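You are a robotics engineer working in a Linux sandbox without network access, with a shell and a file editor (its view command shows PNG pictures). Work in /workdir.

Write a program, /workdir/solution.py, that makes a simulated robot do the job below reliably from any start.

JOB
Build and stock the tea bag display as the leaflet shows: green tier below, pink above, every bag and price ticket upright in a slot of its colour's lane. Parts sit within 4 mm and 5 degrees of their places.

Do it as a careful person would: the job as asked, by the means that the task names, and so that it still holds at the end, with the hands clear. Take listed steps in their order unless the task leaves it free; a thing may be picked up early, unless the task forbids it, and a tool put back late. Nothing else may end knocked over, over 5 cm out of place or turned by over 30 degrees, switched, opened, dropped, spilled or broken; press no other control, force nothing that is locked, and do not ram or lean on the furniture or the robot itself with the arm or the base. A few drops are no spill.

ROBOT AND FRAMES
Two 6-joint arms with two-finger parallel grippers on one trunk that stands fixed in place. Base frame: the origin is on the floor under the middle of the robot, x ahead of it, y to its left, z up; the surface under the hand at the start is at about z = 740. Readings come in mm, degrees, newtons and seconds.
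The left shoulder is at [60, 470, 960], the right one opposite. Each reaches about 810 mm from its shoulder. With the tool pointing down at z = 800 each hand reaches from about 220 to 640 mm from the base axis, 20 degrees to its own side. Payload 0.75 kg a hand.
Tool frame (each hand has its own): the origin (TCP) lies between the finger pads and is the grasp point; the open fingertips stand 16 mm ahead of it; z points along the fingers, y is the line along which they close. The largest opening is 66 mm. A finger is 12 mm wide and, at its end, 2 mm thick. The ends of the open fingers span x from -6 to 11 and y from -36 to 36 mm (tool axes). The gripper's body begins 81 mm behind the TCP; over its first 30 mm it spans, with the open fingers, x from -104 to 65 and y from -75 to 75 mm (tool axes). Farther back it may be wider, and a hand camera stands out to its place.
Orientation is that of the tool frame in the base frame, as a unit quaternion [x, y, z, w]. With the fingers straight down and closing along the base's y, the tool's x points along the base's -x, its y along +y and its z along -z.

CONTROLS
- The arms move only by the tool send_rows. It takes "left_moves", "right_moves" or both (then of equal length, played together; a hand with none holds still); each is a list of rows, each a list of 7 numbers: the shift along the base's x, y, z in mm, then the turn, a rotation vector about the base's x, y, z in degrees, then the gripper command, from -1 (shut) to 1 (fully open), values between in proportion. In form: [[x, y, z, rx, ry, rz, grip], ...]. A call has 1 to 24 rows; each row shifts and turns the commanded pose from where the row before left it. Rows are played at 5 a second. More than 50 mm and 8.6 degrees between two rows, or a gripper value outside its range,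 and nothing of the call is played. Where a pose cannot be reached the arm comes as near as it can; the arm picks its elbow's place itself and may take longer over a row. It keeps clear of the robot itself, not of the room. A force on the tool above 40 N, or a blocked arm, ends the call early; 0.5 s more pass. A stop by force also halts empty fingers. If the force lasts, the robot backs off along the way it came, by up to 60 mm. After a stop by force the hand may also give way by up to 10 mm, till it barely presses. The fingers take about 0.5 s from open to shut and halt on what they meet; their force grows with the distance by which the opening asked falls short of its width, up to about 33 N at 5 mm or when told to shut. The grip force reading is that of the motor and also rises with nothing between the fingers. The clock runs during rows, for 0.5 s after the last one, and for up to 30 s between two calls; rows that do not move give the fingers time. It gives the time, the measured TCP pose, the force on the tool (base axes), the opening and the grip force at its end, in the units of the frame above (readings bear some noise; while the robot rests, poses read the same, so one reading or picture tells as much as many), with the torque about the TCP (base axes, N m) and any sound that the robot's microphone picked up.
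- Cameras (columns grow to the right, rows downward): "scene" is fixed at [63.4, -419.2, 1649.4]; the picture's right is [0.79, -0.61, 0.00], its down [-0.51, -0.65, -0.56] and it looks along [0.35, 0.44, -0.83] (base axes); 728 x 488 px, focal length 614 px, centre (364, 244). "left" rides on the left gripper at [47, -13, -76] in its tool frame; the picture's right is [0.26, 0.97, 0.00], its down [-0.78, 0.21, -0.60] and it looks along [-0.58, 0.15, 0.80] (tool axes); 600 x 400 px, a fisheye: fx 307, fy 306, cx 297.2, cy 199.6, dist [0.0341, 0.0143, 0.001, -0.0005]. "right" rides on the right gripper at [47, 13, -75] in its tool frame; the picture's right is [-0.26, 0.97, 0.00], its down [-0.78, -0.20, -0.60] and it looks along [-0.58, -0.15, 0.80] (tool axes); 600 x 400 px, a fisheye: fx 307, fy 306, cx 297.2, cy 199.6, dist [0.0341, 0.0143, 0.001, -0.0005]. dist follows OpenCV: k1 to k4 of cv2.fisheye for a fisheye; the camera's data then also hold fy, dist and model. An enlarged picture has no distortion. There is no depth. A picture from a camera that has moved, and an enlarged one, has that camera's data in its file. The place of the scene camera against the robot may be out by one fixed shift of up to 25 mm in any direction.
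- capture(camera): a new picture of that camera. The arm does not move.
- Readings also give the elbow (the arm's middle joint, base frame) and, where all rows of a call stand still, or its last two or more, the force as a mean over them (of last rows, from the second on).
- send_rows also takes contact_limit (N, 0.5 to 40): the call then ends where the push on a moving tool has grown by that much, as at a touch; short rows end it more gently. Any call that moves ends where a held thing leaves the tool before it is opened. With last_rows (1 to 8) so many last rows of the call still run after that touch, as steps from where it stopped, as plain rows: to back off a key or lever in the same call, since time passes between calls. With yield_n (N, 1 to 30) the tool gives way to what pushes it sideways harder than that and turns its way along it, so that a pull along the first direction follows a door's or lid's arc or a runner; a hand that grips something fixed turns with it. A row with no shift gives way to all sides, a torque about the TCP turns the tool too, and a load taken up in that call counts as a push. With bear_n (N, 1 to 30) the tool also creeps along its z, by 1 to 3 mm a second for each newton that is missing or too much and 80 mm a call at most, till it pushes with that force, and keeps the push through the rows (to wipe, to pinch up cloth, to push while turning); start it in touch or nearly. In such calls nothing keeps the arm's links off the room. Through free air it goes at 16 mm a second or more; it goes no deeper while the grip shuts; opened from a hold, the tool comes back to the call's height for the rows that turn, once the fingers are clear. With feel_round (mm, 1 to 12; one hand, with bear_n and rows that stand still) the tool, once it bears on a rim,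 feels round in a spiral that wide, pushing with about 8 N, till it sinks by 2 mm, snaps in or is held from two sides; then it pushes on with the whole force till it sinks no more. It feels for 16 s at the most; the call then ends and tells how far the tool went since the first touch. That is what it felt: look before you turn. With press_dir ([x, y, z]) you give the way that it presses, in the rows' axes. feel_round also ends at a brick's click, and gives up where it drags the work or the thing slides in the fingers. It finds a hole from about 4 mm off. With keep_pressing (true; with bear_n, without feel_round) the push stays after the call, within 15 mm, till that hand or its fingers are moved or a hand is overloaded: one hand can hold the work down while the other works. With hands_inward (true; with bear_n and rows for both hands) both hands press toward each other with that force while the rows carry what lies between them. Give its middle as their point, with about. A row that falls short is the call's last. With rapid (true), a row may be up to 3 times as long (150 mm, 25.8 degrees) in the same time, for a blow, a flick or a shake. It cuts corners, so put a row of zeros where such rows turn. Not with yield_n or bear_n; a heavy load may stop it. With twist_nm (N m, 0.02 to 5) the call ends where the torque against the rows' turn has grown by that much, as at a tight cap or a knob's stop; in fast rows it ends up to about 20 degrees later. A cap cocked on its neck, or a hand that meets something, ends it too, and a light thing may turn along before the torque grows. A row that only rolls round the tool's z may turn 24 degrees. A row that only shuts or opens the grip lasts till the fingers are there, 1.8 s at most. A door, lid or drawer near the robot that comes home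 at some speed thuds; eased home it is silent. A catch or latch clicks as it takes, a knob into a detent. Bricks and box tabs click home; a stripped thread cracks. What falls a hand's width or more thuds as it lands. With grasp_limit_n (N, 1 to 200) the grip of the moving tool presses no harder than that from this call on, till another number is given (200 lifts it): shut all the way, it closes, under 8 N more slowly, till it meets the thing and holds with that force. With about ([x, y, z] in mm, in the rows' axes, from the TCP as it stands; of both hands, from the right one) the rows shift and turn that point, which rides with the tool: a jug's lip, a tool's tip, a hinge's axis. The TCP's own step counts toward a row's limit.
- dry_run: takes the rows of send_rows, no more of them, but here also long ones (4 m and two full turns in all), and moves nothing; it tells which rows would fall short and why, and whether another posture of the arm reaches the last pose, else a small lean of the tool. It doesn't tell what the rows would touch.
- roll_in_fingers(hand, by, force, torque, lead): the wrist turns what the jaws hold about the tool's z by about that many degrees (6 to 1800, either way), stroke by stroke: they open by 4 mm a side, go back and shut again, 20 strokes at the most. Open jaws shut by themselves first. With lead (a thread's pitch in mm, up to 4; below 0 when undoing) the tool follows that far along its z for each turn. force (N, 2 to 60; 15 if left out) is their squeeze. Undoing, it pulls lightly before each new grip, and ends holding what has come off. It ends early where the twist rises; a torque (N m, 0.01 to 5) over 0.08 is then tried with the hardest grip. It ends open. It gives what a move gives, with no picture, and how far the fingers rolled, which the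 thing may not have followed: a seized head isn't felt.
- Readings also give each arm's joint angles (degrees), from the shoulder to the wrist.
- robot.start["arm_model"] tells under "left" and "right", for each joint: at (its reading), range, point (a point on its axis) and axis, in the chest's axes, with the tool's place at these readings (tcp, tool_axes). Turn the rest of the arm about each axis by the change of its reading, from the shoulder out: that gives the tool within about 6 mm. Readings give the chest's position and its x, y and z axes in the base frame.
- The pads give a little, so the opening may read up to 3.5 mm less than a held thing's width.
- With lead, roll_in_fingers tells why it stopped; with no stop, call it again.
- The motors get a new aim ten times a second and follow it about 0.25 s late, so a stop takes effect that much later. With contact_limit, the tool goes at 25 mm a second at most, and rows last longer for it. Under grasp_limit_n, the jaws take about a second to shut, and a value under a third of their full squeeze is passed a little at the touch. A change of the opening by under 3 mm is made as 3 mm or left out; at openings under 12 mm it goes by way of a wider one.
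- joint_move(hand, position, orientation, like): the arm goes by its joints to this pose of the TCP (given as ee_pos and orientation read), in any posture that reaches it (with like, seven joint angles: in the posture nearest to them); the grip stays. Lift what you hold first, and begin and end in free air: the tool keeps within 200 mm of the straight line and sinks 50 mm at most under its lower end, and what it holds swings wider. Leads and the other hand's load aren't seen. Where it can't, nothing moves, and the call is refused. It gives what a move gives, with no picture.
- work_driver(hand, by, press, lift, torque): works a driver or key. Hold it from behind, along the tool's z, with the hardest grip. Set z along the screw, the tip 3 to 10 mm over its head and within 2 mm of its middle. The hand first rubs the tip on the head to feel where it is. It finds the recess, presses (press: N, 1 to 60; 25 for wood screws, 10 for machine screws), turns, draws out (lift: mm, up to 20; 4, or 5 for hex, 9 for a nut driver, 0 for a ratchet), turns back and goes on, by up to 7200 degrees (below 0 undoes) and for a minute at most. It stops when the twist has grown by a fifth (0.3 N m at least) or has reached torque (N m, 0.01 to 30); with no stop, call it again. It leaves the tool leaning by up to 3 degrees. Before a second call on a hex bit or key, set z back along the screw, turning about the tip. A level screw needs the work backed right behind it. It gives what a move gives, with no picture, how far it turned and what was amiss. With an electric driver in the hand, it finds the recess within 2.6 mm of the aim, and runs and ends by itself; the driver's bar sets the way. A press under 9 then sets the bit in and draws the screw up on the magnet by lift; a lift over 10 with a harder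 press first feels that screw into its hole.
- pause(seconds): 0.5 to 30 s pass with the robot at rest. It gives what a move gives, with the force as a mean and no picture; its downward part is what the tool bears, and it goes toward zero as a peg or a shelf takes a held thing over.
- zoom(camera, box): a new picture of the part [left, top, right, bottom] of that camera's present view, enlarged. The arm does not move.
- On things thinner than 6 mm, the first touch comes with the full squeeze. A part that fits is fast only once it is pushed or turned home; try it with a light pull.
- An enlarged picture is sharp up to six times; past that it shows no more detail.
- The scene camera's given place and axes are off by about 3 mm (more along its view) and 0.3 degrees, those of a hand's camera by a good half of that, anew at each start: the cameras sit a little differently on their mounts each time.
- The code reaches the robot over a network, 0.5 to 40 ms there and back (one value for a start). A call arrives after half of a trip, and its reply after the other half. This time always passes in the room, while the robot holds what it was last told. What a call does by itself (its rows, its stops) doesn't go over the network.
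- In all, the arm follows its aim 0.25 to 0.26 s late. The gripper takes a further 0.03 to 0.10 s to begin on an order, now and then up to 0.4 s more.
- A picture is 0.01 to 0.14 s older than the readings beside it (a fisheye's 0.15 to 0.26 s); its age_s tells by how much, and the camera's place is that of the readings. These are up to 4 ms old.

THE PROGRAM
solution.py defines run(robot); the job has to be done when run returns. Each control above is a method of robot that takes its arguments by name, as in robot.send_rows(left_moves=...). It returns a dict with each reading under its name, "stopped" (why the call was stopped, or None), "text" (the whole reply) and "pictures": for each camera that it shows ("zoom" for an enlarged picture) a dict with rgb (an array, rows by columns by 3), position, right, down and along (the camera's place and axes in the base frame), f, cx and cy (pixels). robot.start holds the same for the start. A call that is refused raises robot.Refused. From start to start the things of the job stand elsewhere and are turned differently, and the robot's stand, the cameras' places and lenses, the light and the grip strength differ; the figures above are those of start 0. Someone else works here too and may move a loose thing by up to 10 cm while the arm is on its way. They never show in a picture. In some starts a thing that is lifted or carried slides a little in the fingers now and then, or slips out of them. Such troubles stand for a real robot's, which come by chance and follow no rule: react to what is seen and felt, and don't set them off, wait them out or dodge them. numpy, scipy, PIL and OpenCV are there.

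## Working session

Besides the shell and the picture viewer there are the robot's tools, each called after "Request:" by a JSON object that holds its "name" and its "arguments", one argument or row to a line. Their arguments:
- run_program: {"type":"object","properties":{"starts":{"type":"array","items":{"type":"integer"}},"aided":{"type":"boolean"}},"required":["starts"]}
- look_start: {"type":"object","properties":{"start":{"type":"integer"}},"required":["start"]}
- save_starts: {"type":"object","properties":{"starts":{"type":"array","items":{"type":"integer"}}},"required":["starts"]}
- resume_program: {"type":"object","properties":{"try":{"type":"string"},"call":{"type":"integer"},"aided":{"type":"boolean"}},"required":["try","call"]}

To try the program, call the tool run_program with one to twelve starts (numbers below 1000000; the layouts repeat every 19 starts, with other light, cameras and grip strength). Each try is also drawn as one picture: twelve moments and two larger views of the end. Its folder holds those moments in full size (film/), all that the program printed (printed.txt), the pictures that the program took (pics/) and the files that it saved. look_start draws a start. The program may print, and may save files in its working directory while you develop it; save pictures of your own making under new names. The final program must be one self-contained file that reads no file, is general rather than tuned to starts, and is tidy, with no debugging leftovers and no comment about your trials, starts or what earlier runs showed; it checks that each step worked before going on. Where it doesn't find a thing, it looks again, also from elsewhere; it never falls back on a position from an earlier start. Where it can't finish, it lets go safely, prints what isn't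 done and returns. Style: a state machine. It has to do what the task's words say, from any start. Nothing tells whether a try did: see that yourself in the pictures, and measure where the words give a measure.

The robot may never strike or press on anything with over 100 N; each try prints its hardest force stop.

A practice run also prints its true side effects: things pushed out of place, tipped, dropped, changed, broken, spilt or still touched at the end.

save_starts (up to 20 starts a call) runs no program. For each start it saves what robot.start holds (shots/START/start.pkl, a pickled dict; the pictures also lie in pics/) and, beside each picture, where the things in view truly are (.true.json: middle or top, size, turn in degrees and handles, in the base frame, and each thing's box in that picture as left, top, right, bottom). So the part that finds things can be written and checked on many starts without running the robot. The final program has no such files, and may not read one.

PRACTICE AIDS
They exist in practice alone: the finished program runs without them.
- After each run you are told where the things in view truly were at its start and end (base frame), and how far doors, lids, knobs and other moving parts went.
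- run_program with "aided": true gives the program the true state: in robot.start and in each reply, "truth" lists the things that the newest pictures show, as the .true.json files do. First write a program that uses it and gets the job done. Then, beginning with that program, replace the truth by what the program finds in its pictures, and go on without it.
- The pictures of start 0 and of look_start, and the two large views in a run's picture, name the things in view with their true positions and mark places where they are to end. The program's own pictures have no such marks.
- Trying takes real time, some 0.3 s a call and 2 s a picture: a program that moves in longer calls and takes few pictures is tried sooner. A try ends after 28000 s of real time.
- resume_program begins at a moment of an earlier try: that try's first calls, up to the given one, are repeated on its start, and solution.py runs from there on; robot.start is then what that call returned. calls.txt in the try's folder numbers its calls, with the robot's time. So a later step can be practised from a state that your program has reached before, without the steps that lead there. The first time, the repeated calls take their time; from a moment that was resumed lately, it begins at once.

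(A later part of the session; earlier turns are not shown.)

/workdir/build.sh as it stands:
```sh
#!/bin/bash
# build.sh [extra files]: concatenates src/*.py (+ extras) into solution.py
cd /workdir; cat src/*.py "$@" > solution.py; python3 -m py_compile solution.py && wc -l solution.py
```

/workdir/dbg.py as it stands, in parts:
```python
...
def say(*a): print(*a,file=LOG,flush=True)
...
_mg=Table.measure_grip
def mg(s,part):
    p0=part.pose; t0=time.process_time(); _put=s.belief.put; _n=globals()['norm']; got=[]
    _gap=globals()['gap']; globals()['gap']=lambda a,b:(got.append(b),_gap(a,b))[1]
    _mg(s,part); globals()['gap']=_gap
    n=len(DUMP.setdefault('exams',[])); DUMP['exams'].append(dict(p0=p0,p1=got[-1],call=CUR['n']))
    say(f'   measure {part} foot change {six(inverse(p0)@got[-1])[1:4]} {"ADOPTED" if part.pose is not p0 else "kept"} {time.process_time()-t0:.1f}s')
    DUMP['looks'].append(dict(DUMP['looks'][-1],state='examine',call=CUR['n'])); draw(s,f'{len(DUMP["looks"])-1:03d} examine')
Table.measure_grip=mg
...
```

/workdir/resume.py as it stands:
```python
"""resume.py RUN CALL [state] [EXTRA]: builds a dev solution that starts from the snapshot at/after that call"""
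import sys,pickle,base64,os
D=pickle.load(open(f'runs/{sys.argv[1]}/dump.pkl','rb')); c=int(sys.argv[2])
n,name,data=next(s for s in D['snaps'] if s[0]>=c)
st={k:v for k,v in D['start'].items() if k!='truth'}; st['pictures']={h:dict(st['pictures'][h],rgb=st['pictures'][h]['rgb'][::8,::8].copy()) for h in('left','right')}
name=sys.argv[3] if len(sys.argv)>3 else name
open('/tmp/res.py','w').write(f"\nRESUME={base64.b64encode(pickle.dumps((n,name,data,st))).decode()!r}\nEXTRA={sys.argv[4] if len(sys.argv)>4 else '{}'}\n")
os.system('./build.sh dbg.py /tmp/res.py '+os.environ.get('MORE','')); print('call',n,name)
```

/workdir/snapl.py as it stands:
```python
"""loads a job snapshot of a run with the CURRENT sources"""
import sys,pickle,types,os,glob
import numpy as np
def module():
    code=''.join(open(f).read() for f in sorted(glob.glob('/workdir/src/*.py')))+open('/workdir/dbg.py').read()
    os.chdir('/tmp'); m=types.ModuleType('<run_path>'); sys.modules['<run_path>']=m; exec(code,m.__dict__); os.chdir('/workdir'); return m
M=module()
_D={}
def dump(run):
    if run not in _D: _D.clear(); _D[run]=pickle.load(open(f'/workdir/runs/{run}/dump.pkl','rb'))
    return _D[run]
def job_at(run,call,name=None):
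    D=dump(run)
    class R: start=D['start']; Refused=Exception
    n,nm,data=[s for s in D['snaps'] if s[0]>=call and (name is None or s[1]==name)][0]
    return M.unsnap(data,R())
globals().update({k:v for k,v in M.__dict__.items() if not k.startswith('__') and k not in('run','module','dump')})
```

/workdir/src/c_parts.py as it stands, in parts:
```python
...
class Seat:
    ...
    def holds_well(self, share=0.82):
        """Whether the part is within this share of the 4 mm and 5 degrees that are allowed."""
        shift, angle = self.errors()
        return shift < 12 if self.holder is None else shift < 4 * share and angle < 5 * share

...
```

```bash
cd /workdir && python3 - <<'EOF'
s=open('dbg.py').read()
a=s.index("    _gap=globals()['gap']"); b=s.index("    DUMP['looks'].append(dict(DUMP['looks'][-1],state='examine'")
s=s[:a]+'''    globals()['norm']=lambda v:(got.append(v),_n(v))[1]
    _mg(s,part); globals()['norm']=_n
    say(f'   measure {part} foot change {[g for g in got if len(g)==2][-1]*(2.2,4.5)} {"ADOPTED" if part.pose is not p0 else "kept"} {time.process_time()-t0:.1f}s')
'''+s[b:]
open('dbg.py','w').write(s)
EOF
python3 resume.py 032_start153 330; grep -n "^def norm" -A3 src/a_base.py
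```

```text
2118 solution.py
call 330 recover
75:def norm(v):
76-    return float(np.linalg.norm(v))
77-
78-
```

Request:
{"name": "resume_program", "arguments": {
  "try": "032_start153",
  "call": 330
}}

```text
start 153: the program ran to its end; ended at 1111 s after 226 calls; force stops 0; side effects: none; picture: runs/033_start153/film.png
truly, at the start (base frame, mm): green rack tier middle [531.0, -35.0, 761.0], turned -85.0 degrees; pink rack tier middle [352.0, -31.0, 761.0], turned -90.0 degrees; yellow-tagged tea bag middle [325.0, 200.0, 799.0], turned -86.0 degrees; red-tagged tea bag middle [371.0, 204.0, 799.0], turned -86.0 degrees; blue-tagged tea bag middle [417.0, 207.0, 799.0], turned -86.0 degrees; blue-tagged tea bag middle [463.0, 211.0, 799.0], turned -86.0 degrees; yellow-tagged tea bag middle [509.0, 214.0, 799.0], turned -86.0 degrees; red-tagged tea bag middle [555.0, 218.0, 799.0], turned -86.0 degrees; red-tagged tea bag middle [348.0, -289.0, 799.0], turned -89.0 degrees; blue-tagged tea bag middle [394.0, -288.0, 799.0], turned -89.0 degrees; yellow-tagged tea bag middle [440.0, -287.0, 799.0], turned -89.0 degrees; red-tagged tea bag middle [486.0, -286.0, 799.0], turned -89.0 degrees; yellow-tagged tea bag middle [532.0, -285.0, 799.0], turned -89.0 degrees; blue-tagged tea bag middle [578.0, -284.0, 799.0], turned -89.0 degrees; rack post middle [564.0, -415.0, 815.0], turned -99.0 degrees; rack post middle [612.0, -422.0, 815.0], turned -99.0 degrees
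truly, at the end (base frame, mm): green rack tier middle [351.0, -22.0, 761.0], turned -90.0 degrees; pink rack tier middle [351.0, -22.0, 900.0], turned -89.0 degrees; yellow-tagged tea bag middle [325.0, -22.0, 816.0], turned -89.0 degrees; red-tagged tea bag middle [377.0, 61.0, 954.0], turned -89.0 degrees; blue-tagged tea bag middle [326.0, -105.0, 816.0], turned -89.0 degrees; blue-tagged tea bag middle [379.0, -106.0, 816.0], turned -89.0 degrees; yellow-tagged tea bag middle [377.0, -22.0, 816.0], turned -89.0 degrees; red-tagged tea bag middle [325.0, 61.0, 954.0], turned -90.0 degrees; red-tagged tea bag middle [327.0, 61.0, 816.0], turned -90.0 degrees; blue-tagged tea bag middle [377.0, -102.0, 954.0], turned -90.0 degrees; yellow-tagged tea bag middle [377.0, -21.0, 954.0], turned -90.0 degrees; red-tagged tea bag middle [376.0, 62.0, 816.0], turned -89.0 degrees; yellow-tagged tea bag middle [328.0, -22.0, 954.0], turned -89.0 degrees; blue-tagged tea bag middle [327.0, -104.0, 954.0], turned -89.0 degrees; rack post middle [400.0, 124.0, 829.0], turned 11.0 degrees; rack post middle [302.0, -167.0, 829.0], turned -149.0 degrees
The display is built and stocked.
```

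```bash
cd /workdir && ./build.sh dbg.py
```

```text
2115 solution.py
```

Request:
{"name": "run_program", "arguments": {
  "starts": [160,161,162,163,164,165,166,167,168,169,170,171]
}}

```text
start 160: the program ran to its end; ended at 1085 s after 540 calls; force stops 0; side effects: none; picture: runs/034_start160/film.png
truly, at the start (base frame, mm): green rack tier middle [535.0, 0.0, 761.0], turned -90.0 degrees; pink rack tier middle [362.0, -1.0, 761.0], turned -96.0 degrees; yellow-tagged tea bag middle [350.0, 233.0, 799.0], turned -83.0 degrees; red-tagged tea bag middle [396.0, 239.0, 799.0], turned -83.0 degrees; blue-tagged tea bag middle [441.0, 245.0, 799.0], turned -83.0 degrees; blue-tagged tea bag middle [487.0, 250.0, 799.0], turned -83.0 degrees; yellow-tagged tea bag middle [533.0, 256.0, 799.0], turned -83.0 degrees; red-tagged tea bag middle [578.0, 262.0, 799.0], turned -83.0 degrees; red-tagged tea bag middle [321.0, -232.0, 799.0], turned -97.0 degrees; blue-tagged tea bag middle [367.0, -238.0, 799.0], turned -97.0 degrees; yellow-tagged tea bag middle [412.0, -243.0, 799.0], turned -97.0 degrees; red-tagged tea bag middle [458.0, -248.0, 799.0], turned -97.0 degrees; yellow-tagged tea bag middle [504.0, -253.0, 799.0], turned -97.0 degrees; blue-tagged tea bag middle [550.0, -259.0, 799.0], turned -97.0 degrees; rack post middle [485.0, -399.0, 815.0], turned -88.0 degrees; rack post middle [533.0, -397.0, 815.0], turned -88.0 degrees
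truly, at the end (base frame, mm): green rack tier middle [359.0, -5.0, 761.0], turned -91.0 degrees; pink rack tier middle [359.0, -5.0, 900.0], turned -91.0 degrees; yellow-tagged tea bag middle [334.0, -6.0, 816.0], turned -91.0 degrees; red-tagged tea bag middle [387.0, 77.0, 954.0], turned -91.0 degrees; blue-tagged tea bag middle [334.0, -87.0, 816.0], turned -91.0 degrees; blue-tagged tea bag middle [384.0, -88.0, 816.0], turned -91.0 degrees; yellow-tagged tea bag middle [336.0, -5.0, 954.0], turned -91.0 degrees; red-tagged tea bag middle [335.0, 78.0, 954.0], turned -92.0 degrees; red-tagged tea bag middle [385.0, 79.0, 816.0], turned -91.0 degrees; blue-tagged tea bag middle [383.0, -87.0, 954.0], turned -91.0 degrees; yellow-tagged tea bag middle [385.0, -4.0, 816.0], turned -91.0 degrees; red-tagged tea bag middle [335.0, 78.0, 816.0], turned -91.0 degrees; yellow-tagged tea bag middle [386.0, -5.0, 954.0], turned -91.0 degrees; blue-tagged tea bag middle [334.0, -87.0, 954.0], turned -91.0 degrees; rack post middle [311.0, 141.0, 829.0], turned 90.0 degrees; rack post middle [408.0, -150.0, 829.0], turned 9.0 degrees
The display is built and stocked.

start 161: the program ran to its end; ended at 1151 s after 564 calls; force stops 0; side effects: none; picture: runs/034_start161/film.png
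truly, at the start (base frame, mm): green rack tier middle [529.0, 71.0, 761.0], turned -90.0 degrees; pink rack tier middle [367.0, 70.0, 761.0], turned -85.0 degrees; yellow-tagged tea bag middle [381.0, 312.0, 799.0], turned -93.0 degrees; red-tagged tea bag middle [427.0, 309.0, 799.0], turned -93.0 degrees; blue-tagged tea bag middle [473.0, 307.0, 799.0], turned -93.0 degrees; blue-tagged tea bag middle [519.0, 304.0, 799.0], turned -93.0 degrees; yellow-tagged tea bag middle [565.0, 302.0, 799.0], turned -93.0 degrees; red-tagged tea bag middle [611.0, 299.0, 799.0], turned -93.0 degrees; red-tagged tea bag middle [327.0, -191.0, 799.0], turned -87.0 degrees; blue-tagged tea bag middle [373.0, -188.0, 799.0], turned -87.0 degrees; yellow-tagged tea bag middle [419.0, -186.0, 799.0], turned -87.0 degrees; red-tagged tea bag middle [465.0, -184.0, 799.0], turned -87.0 degrees; yellow-tagged tea bag middle [511.0, -182.0, 799.0], turned -87.0 degrees; blue-tagged tea bag middle [557.0, -179.0, 799.0], turned -87.0 degrees; rack post middle [431.0, -339.0, 815.0], turned -77.0 degrees; rack post middle [478.0, -329.0, 815.0], turned -77.0 degrees
truly, at the end (base frame, mm): green rack tier middle [367.0, 37.0, 761.0], turned -90.0 degrees; pink rack tier middle [367.0, 37.0, 900.0], turned -90.0 degrees; yellow-tagged tea bag middle [342.0, 35.0, 954.0], turned -90.0 degrees; red-tagged tea bag middle [343.0, 119.0, 954.0], turned -90.0 degrees; blue-tagged tea bag middle [344.0, -46.0, 816.0], turned -90.0 degrees; blue-tagged tea bag middle [393.0, -45.0, 816.0], turned -90.0 degrees; yellow-tagged tea bag middle [394.0, 35.0, 954.0], turned -90.0 degrees; red-tagged tea bag middle [394.0, 121.0, 954.0], turned -90.0 degrees; red-tagged tea bag middle [393.0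, 121.0, 816.0], turned -90.0 degrees; blue-tagged tea bag middle [343.0, -46.0, 954.0], turned -90.0 degrees; yellow-tagged tea bag middle [343.0, 38.0, 816.0], turned -90.0 degrees; red-tagged tea bag middle [344.0, 121.0, 816.0], turned -90.0 degrees; yellow-tagged tea bag middle [393.0, 39.0, 816.0], turned -90.0 degrees; blue-tagged tea bag middle [393.0, -46.0, 954.0], turned -90.0 degrees; rack post middle [317.0, 183.0, 829.0], turned 51.0 degrees; rack post middle [418.0, -108.0, 829.0], turned 30.0 degrees
The display is built and stocked.

start 162: the program ran to its end; ended at 1184 s after 572 calls; force stops 0; side effects: none; picture: runs/034_start162/film.png
truly, at the start (base frame, mm): green rack tier middle [584.0, -42.0, 761.0], turned -87.0 degrees; pink rack tier middle [424.0, -50.0, 761.0], turned -90.0 degrees; yellow-tagged tea bag middle [384.0, 187.0, 799.0], turned -87.0 degrees; red-tagged tea bag middle [430.0, 189.0, 799.0], turned -87.0 degrees; blue-tagged tea bag middle [475.0, 192.0, 799.0], turned -87.0 degrees; blue-tagged tea bag middle [521.0, 194.0, 799.0], turned -87.0 degrees; yellow-tagged tea bag middle [567.0, 196.0, 799.0], turned -87.0 degrees; red-tagged tea bag middle [613.0, 198.0, 799.0], turned -87.0 degrees; red-tagged tea bag middle [376.0, -308.0, 799.0], turned -89.0 degrees; blue-tagged tea bag middle [422.0, -307.0, 799.0], turned -89.0 degrees; yellow-tagged tea bag middle [468.0, -306.0, 799.0], turned -89.0 degrees; red-tagged tea bag middle [514.0, -305.0, 799.0], turned -89.0 degrees; yellow-tagged tea bag middle [560.0, -303.0, 799.0], turned -89.0 degrees; blue-tagged tea bag middle [606.0, -302.0, 799.0], turned -89.0 degrees; rack post middle [547.0, -413.0, 815.0], turned -114.0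 degrees; rack post middle [591.0, -433.0, 815.0], turned -114.0 degrees
truly, at the end (base frame, mm): green rack tier middle [424.0, -36.0, 761.0], turned -90.0 degrees; pink rack tier middle [424.0, -36.0, 900.0], turned -90.0 degrees; yellow-tagged tea bag middle [399.0, -37.0, 954.0], turned -90.0 degrees; red-tagged tea bag middle [399.0, 46.0, 954.0], turned -90.0 degrees; blue-tagged tea bag middle [400.0, -120.0, 816.0], turned -89.0 degrees; blue-tagged tea bag middle [451.0, -119.0, 816.0], turned -90.0 degrees; yellow-tagged tea bag middle [400.0, -35.0, 816.0], turned -90.0 degrees; red-tagged tea bag middle [448.0, 48.0, 954.0], turned -90.0 degrees; red-tagged tea bag middle [450.0, 48.0, 816.0], turned -90.0 degrees; blue-tagged tea bag middle [399.0, -117.0, 954.0], turned -90.0 degrees; red-tagged tea bag middle [398.0, 47.0, 816.0], turned -90.0 degrees; yellow-tagged tea bag middle [450.0, -36.0, 954.0], turned -90.0 degrees; blue-tagged tea bag middle [451.0, -118.0, 954.0], turned -90.0 degrees; rack post middle [473.0, 109.0, 829.0], turned 10.0 degrees; rack post middle [374.0, -181.0, 829.0], turned 10.0 degrees; rack post middle [475.0, -181.0, 829.0], turned 11.0 degrees
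Setback: the pink tier is not where it was
The display is built and stocked.

start 163: the program ran to its end; ended at 1039 s after 512 calls; force stops 0; side effects: none; picture: runs/034_start163/film.png
truly, at the start (base frame, mm): green rack tier middle [535.0, 40.0, 761.0], turned -85.0 degrees; pink rack tier middle [360.0, 28.0, 761.0], turned -94.0 degrees; yellow-tagged tea bag middle [328.0, 301.0, 799.0], turned -92.0 degrees; red-tagged tea bag middle [373.0, 299.0, 799.0], turned -92.0 degrees; blue-tagged tea bag middle [419.0, 297.0, 799.0], turned -92.0 degrees; blue-tagged tea bag middle [465.0, 295.0, 799.0], turned -92.0 degrees; yellow-tagged tea bag middle [511.0, 293.0, 799.0], turned -92.0 degrees; red-tagged tea bag middle [557.0, 292.0, 799.0], turned -92.0 degrees; red-tagged tea bag middle [298.0, -208.0, 799.0], turned -91.0 degrees; blue-tagged tea bag middle [344.0, -209.0, 799.0], turned -91.0 degrees; yellow-tagged tea bag middle [390.0, -210.0, 799.0], turned -91.0 degrees; red-tagged tea bag middle [436.0, -211.0, 799.0], turned -91.0 degrees; yellow-tagged tea bag middle [482.0, -212.0, 799.0], turned -91.0 degrees; blue-tagged tea bag middle [528.0, -213.0, 799.0], turned -91.0 degrees; rack post middle [494.0, -314.0, 815.0], turned -95.0 degrees; rack post middle [542.0, -318.0, 815.0], turned -95.0 degrees
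truly, at the end (base frame, mm): green rack tier middle [361.0, 10.0, 761.0], turned -90.0 degrees; pink rack tier middle [362.0, 9.0, 900.0], turned -90.0 degrees; yellow-tagged tea bag middle [336.0, 9.0, 954.0], turned -90.0 degrees; red-tagged tea bag middle [387.0, 92.0, 954.0], turned -90.0 degrees; blue-tagged tea bag middle [337.0, -73.0, 815.0], turned -90.0 degrees; blue-tagged tea bag middle [387.0, -73.0, 816.0], turned -90.0 degrees; yellow-tagged tea bag middle [387.0, 8.0, 954.0], turned -90.0 degrees; red-tagged tea bag middle [337.0, 92.0, 954.0], turned -91.0 degrees; red-tagged tea bag middle [337.0, 95.0, 816.0], turned -90.0 degrees; blue-tagged tea bag middle [387.0, -73.0, 954.0], turned -90.0 degrees; yellow-tagged tea bag middle [387.0, 11.0, 816.0], turned -90.0 degrees; red-tagged tea bag middle [387.0, 94.0, 816.0], turned -90.0 degrees; yellow-tagged tea bag middle [337.0, 10.0, 816.0], turned -90.0 degrees; blue-tagged tea bag middle [337.0, -74.0, 954.0], turned -90.0 degrees; rack post middle [312.0, 155.0, 829.0], turned 90.0 degrees; rack post middle [412.0, -135.0, 829.0], turned 30.0 degrees
The display is built and stocked.

start 164: the program ran to its end; ended at 1116 s after 562 calls; force stops 0; side effects: none; picture: runs/034_start164/film.png
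truly, at the start (base frame, mm): green rack tier middle [535.0, -50.0, 761.0], turned -90.0 degrees; pink rack tier middle [370.0, -50.0, 761.0], turned -90.0 degrees; yellow-tagged tea bag middle [310.0, 178.0, 799.0], turned -82.0 degrees; red-tagged tea bag middle [356.0, 185.0, 799.0], turned -82.0 degrees; blue-tagged tea bag middle [401.0, 191.0, 799.0], turned -82.0 degrees; blue-tagged tea bag middle [447.0, 198.0, 799.0], turned -82.0 degrees; yellow-tagged tea bag middle [492.0, 205.0, 799.0], turned -82.0 degrees; red-tagged tea bag middle [538.0, 211.0, 799.0], turned -82.0 degrees; red-tagged tea bag middle [312.0, -277.0, 799.0], turned -93.0 degrees; blue-tagged tea bag middle [358.0, -280.0, 799.0], turned -93.0 degrees; yellow-tagged tea bag middle [404.0, -283.0, 799.0], turned -93.0 degrees; red-tagged tea bag middle [450.0, -285.0, 799.0], turned -93.0 degrees; yellow-tagged tea bag middle [496.0, -288.0, 799.0], turned -93.0 degrees; blue-tagged tea bag middle [542.0, -291.0, 799.0], turned -93.0 degrees; rack post middle [372.0, -445.0, 815.0], turned -50.0 degrees; rack post middle [409.0, -414.0, 815.0], turned -50.0 degrees
truly, at the end (base frame, mm): green rack tier middle [367.0, -46.0, 761.0], turned -89.0 degrees; pink rack tier middle [367.0, -45.0, 900.0], turned -89.0 degrees; yellow-tagged tea bag middle [343.0, -47.0, 816.0], turned -89.0 degrees; red-tagged tea bag middle [342.0, 36.0, 954.0], turned -89.0 degrees; blue-tagged tea bag middle [343.0, -128.0, 816.0], turned -89.0 degrees; blue-tagged tea bag middle [394.0, -129.0, 816.0], turned -89.0 degrees; yellow-tagged tea bag middle [393.0, -46.0, 816.0], turned -89.0 degrees; red-tagged tea bag middle [390.0, 37.0, 954.0], turned -89.0 degrees; red-tagged tea bag middle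 [340.0, 38.0, 816.0], turned -89.0 degrees; blue-tagged tea bag middle [393.0, -127.0, 954.0], turned -89.0 degrees; yellow-tagged tea bag middle [342.0, -45.0, 954.0], turned -89.0 degrees; red-tagged tea bag middle [391.0, 38.0, 816.0], turned -89.0 degrees; yellow-tagged tea bag middle [393.0, -45.0, 954.0], turned -89.0 degrees; blue-tagged tea bag middle [344.0, -128.0, 954.0], turned -89.0 degrees; rack post middle [420.0, -190.0, 829.0], turned 111.0 degrees; rack post middle [320.0, -192.0, 829.0], turned -9.0 degrees
The display is built and stocked.

start 165: the program ran to its end; ended at 1119 s after 550 calls; force stops 0; side effects: none; picture: runs/034_start165/film.png
truly, at the start (base frame, mm): green rack tier middle [547.0, 12.0, 761.0], turned -87.0 degrees; pink rack tier middle [374.0, 0.0, 761.0], turned -88.0 degrees; yellow-tagged tea bag middle [340.0, 247.0, 799.0], turned -87.0 degrees; red-tagged tea bag middle [386.0, 250.0, 799.0], turned -87.0 degrees; blue-tagged tea bag middle [432.0, 252.0, 799.0], turned -87.0 degrees; blue-tagged tea bag middle [478.0, 255.0, 799.0], turned -87.0 degrees; yellow-tagged tea bag middle [524.0, 258.0, 799.0], turned -87.0 degrees; red-tagged tea bag middle [570.0, 260.0, 799.0], turned -87.0 degrees; red-tagged tea bag middle [345.0, -253.0, 799.0], turned -84.0 degrees; blue-tagged tea bag middle [391.0, -248.0, 799.0], turned -84.0 degrees; yellow-tagged tea bag middle [437.0, -242.0, 799.0], turned -84.0 degrees; red-tagged tea bag middle [482.0, -237.0, 799.0], turned -84.0 degrees; yellow-tagged tea bag middle [528.0, -232.0, 799.0], turned -84.0 degrees; blue-tagged tea bag middle [574.0, -227.0, 799.0], turned -84.0 degrees; rack post middle [428.0, -372.0, 815.0], turned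 -119.0 degrees; rack post middle [470.0, -396.0, 815.0], turned -119.0 degrees
truly, at the end (base frame, mm): green rack tier middle [369.0, 6.0, 761.0], turned -90.0 degrees; pink rack tier middle [370.0, 7.0, 900.0], turned -90.0 degrees; yellow-tagged tea bag middle [344.0, 6.0, 816.0], turned -90.0 degrees; red-tagged tea bag middle [344.0, 89.0, 954.0], turned -90.0 degrees; blue-tagged tea bag middle [345.0, -78.0, 816.0], turned -90.0 degrees; blue-tagged tea bag middle [394.0, -77.0, 816.0], turned -90.0 degrees; yellow-tagged tea bag middle [345.0, 6.0, 954.0], turned -90.0 degrees; red-tagged tea bag middle [395.0, 90.0, 954.0], turned -90.0 degrees; red-tagged tea bag middle [395.0, 90.0, 816.0], turned -90.0 degrees; blue-tagged tea bag middle [345.0, -76.0, 954.0], turned -90.0 degrees; yellow-tagged tea bag middle [394.0, 6.0, 816.0], turned -90.0 degrees; red-tagged tea bag middle [345.0, 91.0, 816.0], turned -90.0 degrees; yellow-tagged tea bag middle [394.0, 6.0, 954.0], turned -90.0 degrees; blue-tagged tea bag middle [396.0, -76.0, 954.0], turned -90.0 degrees; rack post middle [320.0, -139.0, 829.0], turned -90.0 degrees; rack post middle [320.0, 151.0, 829.0], turned 169.0 degrees
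Setback: the left arm cannot reach
The display is built and stocked.

start 166: the program ran to its end; ended at 1158 s after 590 calls; force stops 0; side effects: none; picture: runs/034_start166/film.png
truly, at the start (base frame, mm): green rack tier middle [574.0, 63.0, 761.0], turned -90.0 degrees; pink rack tier middle [413.0, 53.0, 761.0], turned -85.0 degrees; yellow-tagged tea bag middle [345.0, 295.0, 799.0], turned -90.0 degrees; red-tagged tea bag middle [391.0, 295.0, 799.0], turned -90.0 degrees; blue-tagged tea bag middle [437.0, 295.0, 799.0], turned -90.0 degrees; blue-tagged tea bag middle [483.0, 295.0, 799.0], turned -90.0 degrees; yellow-tagged tea bag middle [529.0, 295.0, 799.0], turned -90.0 degrees; red-tagged tea bag middle [575.0, 295.0, 799.0], turned -90.0 degrees; red-tagged tea bag middle [353.0, -199.0, 799.0], turned -90.0 degrees; blue-tagged tea bag middle [399.0, -199.0, 799.0], turned -90.0 degrees; yellow-tagged tea bag middle [445.0, -199.0, 799.0], turned -90.0 degrees; red-tagged tea bag middle [491.0, -198.0, 799.0], turned -90.0 degrees; yellow-tagged tea bag middle [537.0, -198.0, 799.0], turned -90.0 degrees; blue-tagged tea bag middle [583.0, -198.0, 799.0], turned -90.0 degrees; rack post middle [627.0, -313.0, 815.0], turned -122.0 degrees; rack post middle [668.0, -339.0, 815.0], turned -122.0 degrees
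truly, at the end (base frame, mm): green rack tier middle [412.0, 22.0, 761.0], turned -90.0 degrees; pink rack tier middle [412.0, 22.0, 900.0], turned -91.0 degrees; yellow-tagged tea bag middle [388.0, 21.0, 954.0], turned -90.0 degrees; red-tagged tea bag middle [388.0, 103.0, 954.0], turned -91.0 degrees; blue-tagged tea bag middle [387.0, -62.0, 816.0], turned -90.0 degrees; blue-tagged tea bag middle [438.0, -60.0, 816.0], turned -91.0 degrees; yellow-tagged tea bag middle [438.0, 21.0, 954.0], turned -91.0 degrees; red-tagged tea bag middle [438.0, 104.0, 954.0], turned -91.0 degrees; red-tagged tea bag middle [389.0, 104.0, 816.0], turned -91.0 degrees; blue-tagged tea bag middle [386.0, -61.0, 954.0], turned -91.0 degrees; red-tagged tea bag middle [438.0, 105.0, 816.0], turned -91.0 degrees; yellow-tagged tea bag middle [439.0, 23.0, 816.0], turned -90.0 degrees; blue-tagged tea bag middle [438.0, -62.0, 954.0], turned -91.0 degrees; rack post middle [461.0, -123.0, 829.0], turned 140.0 degrees; rack post middle [363.0, 167.0, 829.0], turned -40.0 degrees; rack post middle [361.0, -123.0, 829.0], turned 160.0 degrees
Setback: the left arm was stopped: stopped in row 7 (left hand): the held thing left the tool; the commanded pose is now the measured one
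The display is built and stocked.

start 167: the program ran to its end; ended at 1236 s after 614 calls; force stops 0; side effects: none; picture: runs/034_start167/film.png
truly, at the start (base frame, mm): green rack tier middle [522.0, -110.0, 761.0], turned -91.0 degrees; pink rack tier middle [360.0, -104.0, 761.0], turned -87.0 degrees; yellow-tagged tea bag middle [348.0, 122.0, 799.0], turned -89.0 degrees; red-tagged tea bag middle [394.0, 123.0, 799.0], turned -89.0 degrees; blue-tagged tea bag middle [440.0, 124.0, 799.0], turned -89.0 degrees; blue-tagged tea bag middle [486.0, 124.0, 799.0], turned -89.0 degrees; yellow-tagged tea bag middle [532.0, 125.0, 799.0], turned -89.0 degrees; red-tagged tea bag middle [578.0, 125.0, 799.0], turned -89.0 degrees; red-tagged tea bag middle [316.0, -340.0, 799.0], turned -94.0 degrees; blue-tagged tea bag middle [361.0, -343.0, 799.0], turned -94.0 degrees; yellow-tagged tea bag middle [407.0, -346.0, 799.0], turned -94.0 degrees; red-tagged tea bag middle [453.0, -349.0, 799.0], turned -94.0 degrees; yellow-tagged tea bag middle [499.0, -353.0, 799.0], turned -94.0 degrees; blue-tagged tea bag middle [545.0, -356.0, 799.0], turned -94.0 degrees; rack post middle [543.0, -486.0, 815.0], turned -74.0 degrees; rack post middle [589.0, -472.0, 815.0], turned -74.0 degrees
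truly, at the end (base frame, mm): green rack tier middle [359.0, -99.0, 761.0], turned -89.0 degrees; pink rack tier middle [359.0, -99.0, 900.0], turned -89.0 degrees; yellow-tagged tea bag middle [335.0, -101.0, 954.0], turned -89.0 degrees; red-tagged tea bag middle [334.0, -16.0, 816.0], turned -89.0 degrees; blue-tagged tea bag middle [338.0, -182.0, 954.0], turned -89.0 degrees; blue-tagged tea bag middle [337.0, -181.0, 816.0], turned -89.0 degrees; yellow-tagged tea bag middle [336.0, -98.0, 816.0], turned -89.0 degrees; red-tagged tea bag middle [383.0, -15.0, 954.0], turned -88.0 degrees; red-tagged tea bag middle [383.0, -15.0, 816.0], turned -89.0 degrees; blue-tagged tea bag middle [386.0, -179.0, 955.0], turned -89.0 degrees; yellow-tagged tea bag middle [385.0, -99.0, 954.0], turned -89.0 degrees; red-tagged tea bag middle [333.0, -17.0, 954.0], turned -89.0 degrees; yellow-tagged tea bag middle [386.0, -97.0, 816.0], turned -89.0 degrees; blue-tagged tea bag middle [387.0, -182.0, 816.0], turned -89.0 degrees; rack post middle [307.0, 45.0, 829.0], turned -68.0 degrees; rack post middle [406.0, 47.0, 829.0], turned 51.0 degrees
Setback: the pink tier is not where it was
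The display is built and stocked.

start 168: the program ran to its end; ended at 1135 s after 562 calls; force stops 0; side effects: none; picture: runs/034_start168/film.png
truly, at the start (base frame, mm): green rack tier middle [535.0, 3.0, 761.0], turned -91.0 degrees; pink rack tier middle [372.0, 0.0, 761.0], turned -86.0 degrees; yellow-tagged tea bag middle [365.0, 239.0, 799.0], turned -91.0 degrees; red-tagged tea bag middle [411.0, 238.0, 799.0], turned -91.0 degrees; blue-tagged tea bag middle [457.0, 237.0, 799.0], turned -91.0 degrees; blue-tagged tea bag middle [503.0, 235.0, 799.0], turned -91.0 degrees; yellow-tagged tea bag middle [549.0, 234.0, 799.0], turned -91.0 degrees; red-tagged tea bag middle [595.0, 233.0, 799.0], turned -91.0 degrees; red-tagged tea bag middle [328.0, -257.0, 799.0], turned -85.0 degrees; blue-tagged tea bag middle [374.0, -253.0, 799.0], turned -85.0 degrees; yellow-tagged tea bag middle [420.0, -249.0, 799.0], turned -85.0 degrees; red-tagged tea bag middle [466.0, -245.0, 799.0], turned -85.0 degrees; yellow-tagged tea bag middle [512.0, -241.0, 799.0], turned -85.0 degrees; blue-tagged tea bag middle [557.0, -237.0, 799.0], turned -85.0 degrees; rack post middle [499.0, -383.0, 815.0], turned -58.0 degrees; rack post middle [539.0, -358.0, 815.0], turned -58.0 degrees
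truly, at the end (base frame, mm): green rack tier middle [374.0, -4.0, 761.0], turned -90.0 degrees; pink rack tier middle [374.0, -3.0, 900.0], turned -90.0 degrees; yellow-tagged tea bag middle [350.0, -4.0, 816.0], turned -90.0 degrees; red-tagged tea bag middle [351.0, 80.0, 954.0], turned -90.0 degrees; blue-tagged tea bag middle [349.0, -87.0, 816.0], turned -91.0 degrees; blue-tagged tea bag middle [398.0, -87.0, 816.0], turned -90.0 degrees; yellow-tagged tea bag middle [350.0, -4.0, 954.0], turned -91.0 degrees; red-tagged tea bag middle [401.0, 78.0, 954.0], turned -90.0 degrees; red-tagged tea bag middle [400.0, 80.0, 816.0], turned -90.0 degrees; blue-tagged tea bag middle [349.0, -85.0, 954.0], turned -91.0 degrees; yellow-tagged tea bag middle [398.0, -1.0, 816.0], turned -90.0 degrees; red-tagged tea bag middle [351.0, 82.0, 816.0], turned -91.0 degrees; yellow-tagged tea bag middle [399.0, -4.0, 954.0], turned -90.0 degrees; blue-tagged tea bag middle [399.0, -84.0, 954.0], turned -91.0 degrees; rack post middle [423.0, -149.0, 830.0], turned 30.0 degrees; rack post middle [323.0, -149.0, 829.0], turned 29.0 degrees
Setback: the green tier is not where it was
The display is built and stocked.

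start 169: the program ran to its end; ended at 1222 s after 613 calls; force stops 0; side effects: none; picture: runs/034_start169/film.png
truly, at the start (base frame, mm): green rack tier middle [535.0, 100.0, 761.0], turned -90.0 degrees; pink rack tier middle [349.0, 103.0, 761.0], turned -91.0 degrees; yellow-tagged tea bag middle [347.0, 347.0, 799.0], turned -88.0 degrees; red-tagged tea bag middle [393.0, 349.0, 799.0], turned -88.0 degrees; blue-tagged tea bag middle [439.0, 350.0, 799.0], turned -88.0 degrees; blue-tagged tea bag middle [485.0, 351.0, 799.0], turned -88.0 degrees; yellow-tagged tea bag middle [531.0, 352.0, 799.0], turned -88.0 degrees; red-tagged tea bag middle [577.0, 354.0, 799.0], turned -88.0 degrees; red-tagged tea bag middle [359.0, -125.0, 799.0], turned -91.0 degrees; blue-tagged tea bag middle [405.0, -126.0, 799.0], turned -91.0 degrees; yellow-tagged tea bag middle [451.0, -126.0, 799.0], turned -91.0 degrees; red-tagged tea bag middle [497.0, -126.0, 799.0], turned -91.0 degrees; yellow-tagged tea bag middle [543.0, -127.0, 799.0], turned -91.0 degrees; blue-tagged tea bag middle [589.0, -127.0, 799.0], turned -91.0 degrees; rack post middle [382.0, -219.0, 815.0], turned -116.0 degrees; rack post middle [425.0, -240.0, 815.0], turned -116.0 degrees
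truly, at the end (base frame, mm): green rack tier middle [350.0, 95.0, 761.0], turned -90.0 degrees; pink rack tier middle [350.0, 94.0, 900.0], turned -90.0 degrees; yellow-tagged tea bag middle [375.0, 95.0, 954.0], turned -90.0 degrees; red-tagged tea bag middle [375.0, 177.0, 954.0], turned -90.0 degrees; blue-tagged tea bag middle [325.0, 12.0, 816.0], turned -90.0 degrees; blue-tagged tea bag middle [326.0, 11.0, 954.0], turned -90.0 degrees; yellow-tagged tea bag middle [324.0, 95.0, 954.0], turned -91.0 degrees; red-tagged tea bag middle [374.0, 178.0, 816.0], turned -90.0 degrees; red-tagged tea bag middle [325.0, 176.0, 954.0], turned -91.0 degrees; blue-tagged tea bag middle [375.0, 13.0, 816.0], turned -90.0 degrees; yellow-tagged tea bag middle [326.0, 96.0, 816.0], turned -90.0 degrees; blue-tagged tea bag middle [375.0, 11.0, 954.0], turned -90.0 degrees; rack post middle [300.0, -50.0, 829.0], turned -131.0 degrees; rack post middle [399.0, -50.0, 829.0], turned -150.0 degrees; rack post middle [399.0, 240.0, 829.0], turned 151.0 degrees; rack post middle [300.0, 239.0, 829.0], turned 110.0 degrees
The display is built and stocked.

start 170: the program ran to its end; ended at 1072 s after 527 calls; force stops 0; side effects: none; picture: runs/034_start170/film.png
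truly, at the start (base frame, mm): green rack tier middle [539.0, -73.0, 761.0], turned -97.0 degrees; pink rack tier middle [357.0, -78.0, 761.0], turned -90.0 degrees; yellow-tagged tea bag middle [332.0, 208.0, 799.0], turned -88.0 degrees; red-tagged tea bag middle [378.0, 210.0, 799.0], turned -88.0 degrees; blue-tagged tea bag middle [424.0, 211.0, 799.0], turned -88.0 degrees; blue-tagged tea bag middle [470.0, 212.0, 799.0], turned -88.0 degrees; yellow-tagged tea bag middle [516.0, 214.0, 799.0], turned -88.0 degrees; red-tagged tea bag middle [562.0, 215.0, 799.0], turned -88.0 degrees; red-tagged tea bag middle [338.0, -313.0, 799.0], turned -89.0 degrees; blue-tagged tea bag middle [384.0, -312.0, 799.0], turned -89.0 degrees; yellow-tagged tea bag middle [430.0, -311.0, 799.0], turned -89.0 degrees; red-tagged tea bag middle [476.0, -310.0, 799.0], turned -89.0 degrees; yellow-tagged tea bag middle [522.0, -308.0, 799.0], turned -89.0 degrees; blue-tagged tea bag middle [568.0, -307.0, 799.0], turned -89.0 degrees; rack post middle [520.0, -438.0, 815.0], turned -115.0 degrees; rack post middle [564.0, -458.0, 815.0], turned -115.0 degrees
truly, at the end (base frame, mm): green rack tier middle [363.0, -5.0, 761.0], turned -90.0 degrees; pink rack tier middle [363.0, -4.0, 900.0], turned -90.0 degrees; red-tagged tea bag middle [387.0, 77.0, 954.0], turned -90.0 degrees; blue-tagged tea bag middle [338.0, -89.0, 816.0], turned -90.0 degrees; blue-tagged tea bag middle [389.0, -88.0, 816.0], turned -90.0 degrees; yellow-tagged tea bag middle [388.0, -6.0, 816.0], turned -90.0 degrees; red-tagged tea bag middle [337.0, 77.0, 954.0], turned -90.0 degrees; red-tagged tea bag middle [387.0, 78.0, 816.0], turned -90.0 degrees; blue-tagged tea bag middle [339.0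, -87.0, 954.0], turned -90.0 degrees; yellow-tagged tea bag middle [338.0, -4.0, 954.0], turned -90.0 degrees; red-tagged tea bag middle [337.0, 77.0, 816.0], turned -90.0 degrees; yellow-tagged tea bag middle [389.0, -3.0, 954.0], turned -90.0 degrees; blue-tagged tea bag middle [389.0, -86.0, 954.0], turned -90.0 degrees; rack post middle [412.0, 140.0, 829.0], turned 41.0 degrees; rack post middle [312.0, 140.0, 829.0], turned 79.0 degrees; rack post middle [413.0, -150.0, 829.0], turned 20.0 degrees
The display is built and stocked.

start 171: the program ran to its end; ended at 1216 s after 612 calls; force stops 0; side effects: none; picture: runs/034_start171/film.png
truly, at the start (base frame, mm): green rack tier middle [539.0, 53.0, 761.0], turned -88.0 degrees; pink rack tier middle [365.0, 39.0, 761.0], turned -91.0 degrees; yellow-tagged tea bag middle [355.0, 312.0, 799.0], turned -90.0 degrees; red-tagged tea bag middle [401.0, 312.0, 799.0], turned -90.0 degrees; blue-tagged tea bag middle [447.0, 312.0, 799.0], turned -90.0 degrees; blue-tagged tea bag middle [493.0, 312.0, 799.0], turned -90.0 degrees; yellow-tagged tea bag middle [539.0, 312.0, 799.0], turned -90.0 degrees; red-tagged tea bag middle [585.0, 312.0, 799.0], turned -90.0 degrees; red-tagged tea bag middle [310.0, -192.0, 799.0], turned -91.0 degrees; blue-tagged tea bag middle [356.0, -193.0, 799.0], turned -91.0 degrees; yellow-tagged tea bag middle [402.0, -193.0, 799.0], turned -91.0 degrees; red-tagged tea bag middle [448.0, -194.0, 799.0], turned -91.0 degrees; yellow-tagged tea bag middle [494.0, -195.0, 799.0], turned -91.0 degrees; blue-tagged tea bag middle [540.0, -195.0, 799.0], turned -91.0 degrees; rack post middle [378.0, -319.0, 815.0], turned -58.0 degrees; rack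 post middle [418.0, -294.0, 815.0], turned -58.0 degrees
truly, at the end (base frame, mm): green rack tier middle [364.0, 28.0, 761.0], turned -90.0 degrees; pink rack tier middle [365.0, 28.0, 900.0], turned -90.0 degrees; yellow-tagged tea bag middle [340.0, 28.0, 954.0], turned -90.0 degrees; red-tagged tea bag middle [391.0, 111.0, 954.0], turned -90.0 degrees; blue-tagged tea bag middle [339.0, -56.0, 816.0], turned -90.0 degrees; blue-tagged tea bag middle [390.0, -56.0, 816.0], turned -90.0 degrees; yellow-tagged tea bag middle [390.0, 28.0, 954.0], turned -90.0 degrees; red-tagged tea bag middle [339.0, 110.0, 954.0], turned -90.0 degrees; red-tagged tea bag middle [389.0, 111.0, 816.0], turned -90.0 degrees; blue-tagged tea bag middle [390.0, -54.0, 954.0], turned -90.0 degrees; yellow-tagged tea bag middle [341.0, 29.0, 816.0], turned -90.0 degrees; red-tagged tea bag middle [341.0, 111.0, 816.0], turned -90.0 degrees; yellow-tagged tea bag middle [391.0, 27.0, 816.0], turned -90.0 degrees; blue-tagged tea bag middle [338.0, -54.0, 954.0], turned -90.0 degrees; rack post middle [414.0, -118.0, 829.0], turned 39.0 degrees; rack post middle [315.0, 173.0, 829.0], turned 99.0 degrees
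Setback: the left arm was stopped: stopped in row 10 (left hand): the held thing left the tool; the commanded pose is now the measured one
The display is built and stocked.
```

```bash
cd /workdir && for s in 162 165 166 167 168 171; do f=runs/034_start$s/log.txt; n=$(grep -n '^!' $f | head -1 | cut -d: -f1); echo "== $s: $(head -$n $f | grep '^TASK' | tail -1 | cut -c1-150)"; head -$n $f | grep '^  [a-z]' | tail -3 | tr '\n' ' '; tail -n +$n $f | grep '^  [a-z]\|located' | head -5 | cut -c1-60| tr '\n' ' '; echo; done; grep -c "  unjam" runs/034_*/log.txt | cut -d_ -f2 | tr '\n' ' '; grep -h "REDO\|measure" runs/034_*/log.txt | cut -c1-130
```

```text
== 162: TASK left pink tier from [419.6 -49.4 740. ] to [419.6 -34.4 780. ] Grip(tilt=22, camera_above=True, offset=0) cost 3.3 t=57.6
  survey c0   recover c41   search c43    located pink tier [383.3 -89.9  -0.4] ['pink [242 277]']   grasp c55   check_grip c57 
== 165: TASK left green tier from [551.4   0.5 740. ] to [377.2  -0.9 740. ] Grip(tilt=45, camera_above=True, offset=0) cost 12.3 t=113.9
  check_grip c57   lift c58   grasp c68   recover c68   grasp c79   check_grip c81   lift c82   carry c84 
== 166: TASK left pink tier from [553.2  27.3 740. ] to [409.   23.4 879. ] Grip(tilt=34, camera_above=True, offset=11) cost 5.3 t=714.3
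  check_grip c366   lift c367   carry c369   recover c371   search c374    located pink tier [556.1  24.1  -1. ] ['pink [156 167]']   grasp c382   check_grip c384 
== 167: TASK right pink tier from [503.3 -99.  740. ] to [ 359.5 -101.5  879. ] Grip(tilt=15, camera_above=True, offset=0) cost 3.0 t=646.5
  release c304   verify c306   inspect c307   recover c327   search c329    located pink tier [ 554.  -135.5    0.5] ['pink [263 300]   grasp c337   check_grip c340 
== 168: TASK left green tier from [528.4   5.5 740. ] to [365.4  -0.6 740. ] Grip(tilt=28, camera_above=True, offset=11) cost 5.9 t=113.2
  grasp c55   check_grip c57   lift c58   recover c68   search c70    located green tier [473.3  -5.7  -0.3] ['green [225 245]'   grasp c83   check_grip c85 
== 171: TASK left pink tier from [512.6  26.  740. ] to [368.4  28.3 879. ] Grip(tilt=22, camera_above=True, offset=0) cost 3.4 t=712.3
  check_grip c365   lift c366   carry c368   recover c370   search c373    located pink tier [534.7  11.3  -6.8] ['pink [194 219]']   grasp c400   check_grip c402 
start160/log.txt:0 start161/log.txt:0 start162/log.txt:0 start163/log.txt:0 start164/log.txt:0 start165/log.txt:0 start166/log.txt:0 start167/log.txt:0 start168/log.txt:0 start169/log.txt:0 start170/log.txt:0 start171/log.txt:0    REPLY send_rows ['stopped in row 7 (left hand): the held thing left the tool; the commanded pose is now the measured one'] stop
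!Trouble('the left arm was stopped: stopped in row 7 (left hand): the held thing left the tool; the commanded pose is now the meas
   judge red tea bag [ 2.6  2.1  0.9 -0.5 -0.5  0. ] [34 45] err 3.4 0.8 REDO
   REPLY send_rows ['stopped in row 10 (left hand): the held thing left the tool; the commanded pose is now the measured one'] sto
!Trouble('the left arm was stopped: stopped in row 10 (left hand): the held thing left the tool; the commanded pose is now the mea
```

```bash
cd /workdir && f=runs/034_start165/log.txt; n=$(grep -n '^TASK' $f | head -1 | cut -d: -f1); sed -n "$n,$((n+42))p" $f | cut -c1-150 | grep -v look; tail -4 $f | head -2
```

```text
TASK right pink tier from [377.2  -9.9 740. ] to [521.2  -0.9 740. ] Grip(tilt=28, camera_above=True, offset=-11) cost 5.0 t=81.2
   move c51 l by [-222.6  409.2   76.2] off [-0.8  1.  -1.3  0.1  0.1 -0.1] f [3.9 0.3 2.2] o 66.0 
   move c54 r by [ 110.5  480.4 -306.5] off [ 0.7  1.2  1.7  0.2 -0.3 -0.1] f [-4.  -3.8  1.8] o 42.9 
  grasp c55
   move c56 r by [  1.8  -0.4 -31.8] off [-0.9  0.1  0.1 -0.  -0.1 -0. ] f [-5.6 -5.6  2.6] o 42.9 
   opening 29.7 32.5
  check_grip c57
  lift c58
   move c59 r by [-0. -0. 32.] off [ 0.5 -0.8 -4.9 -0.3  0.2  0.1] f [ 1.3  3.1 -5.3] o 29.7 
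   move c63 r by [-109.1 -479.7  312.2] off [-2.5 -0.   1.6 -0.4 -0.6 -0.3] f [ 4.9 -1.4  2.5] o 29.7 
TASK left green tier from [551.4   0.5 740. ] to [377.2  -0.9 740. ] Grip(tilt=45, camera_above=True, offset=0) cost 12.3 t=113.9
   move c67 l by [ 283.7 -501.1 -306.2] off [ 0.3 -1.1  4.4 -0.4  0.1  0.4] f [-5.2  3.9  2.7] o 42.9 
  grasp c68
!Trouble('the left arm cannot reach')
  recover c68
   move c70 l by [ 0. -0. 35.] off [ -3.    0.4 -10.4   0.6   0.9  -0.4] f [ 0.9 -0.5 -4.2] o 42.9 
   move c73 l by [-277.7  498.9  278.4] off [-1.3 -0.5  1.7  0.1 -0.4 -0.2] f [5.1 0.9 2.9] o 42.9 
   move c75 r by [ 4.5 -0.5 -0.7] off [-0.  -0.3 -3.2  0.3  0.7 -0. ] f [-5.3  0.5 -6.6] o 29.7 
TASK left green tier from [552.4   2.3 740. ] to [377.2  -0.9 740. ] Grip(tilt=40, camera_above=False, offset=11) cost 13.8 t=138.9
   move c78 l by [ 283.3 -485.7 -308.8] off [ 0.5 -0.6  1.   0.  -0.3  0.1] f [-5.2  4.5  2.9] o 42.9 
  grasp c79
   move c80 l by [  0.5   0.4 -33.7] off [-0.1 -0.4  0.1 -0.  -0.  -0.1] f [-12.    8.5   2.3] o 42.9 
   opening 30.0 32.9
  check_grip c81
  lift c82
   move c83 l by [ 0.  0. 32.] off [ -2.7   1.4 -13.9   0.8   1.1  -0.1] f [ 7.1 -4.6 -6.8] o 30.0 
  carry c84
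   move c87 l by [-172.5   -4.4   -3.1] off [-1.2  0.5 -5.7  0.7  0.2  0.3] f [ 5.4 -5.6 -5.9] o 30.0 
  align c87
  insert c88
   move c89 l by [  0.   -0.4 -12.1] off [-1.  -0.1  1.4 -0.1  0.   0.2] f [-4.3  4.6  6.2] o 30.0 
   move c90 l by [ 1.   0.1 -2.9] off [-0.5  0.1  2.6 -0.1 -0.4  0. ] f [-3.5  5.4  7.4] o 30.0 
  release c90
   move c92 l by [-0.  0. 32.] off [-1.4 -0.   0.6  0.   0.1 -0.3] f [ 1.  -0.8 -4.4] o 42.9 
  verify c92
   move c550 r by [ -56.5 -469.2   67. ] off [-0.1 -0.3  0.1 -0.2 -0.1 -0.3] f [ 5.4 -1.   3.9] o 66.0 
left [-0.25 -0.31 -0.23  3.7  -3.18  1.12 -1.8   1.78 -0.6  -1.21  1.9  -1.14] [-0.2 -0.3  0.9  0.2  0.1  0. ] [-0.07  0.17 -0.28 -0.02 -0.25  0.08  0.11  0.58  0.4   0.    0.12 -0.  ]
```

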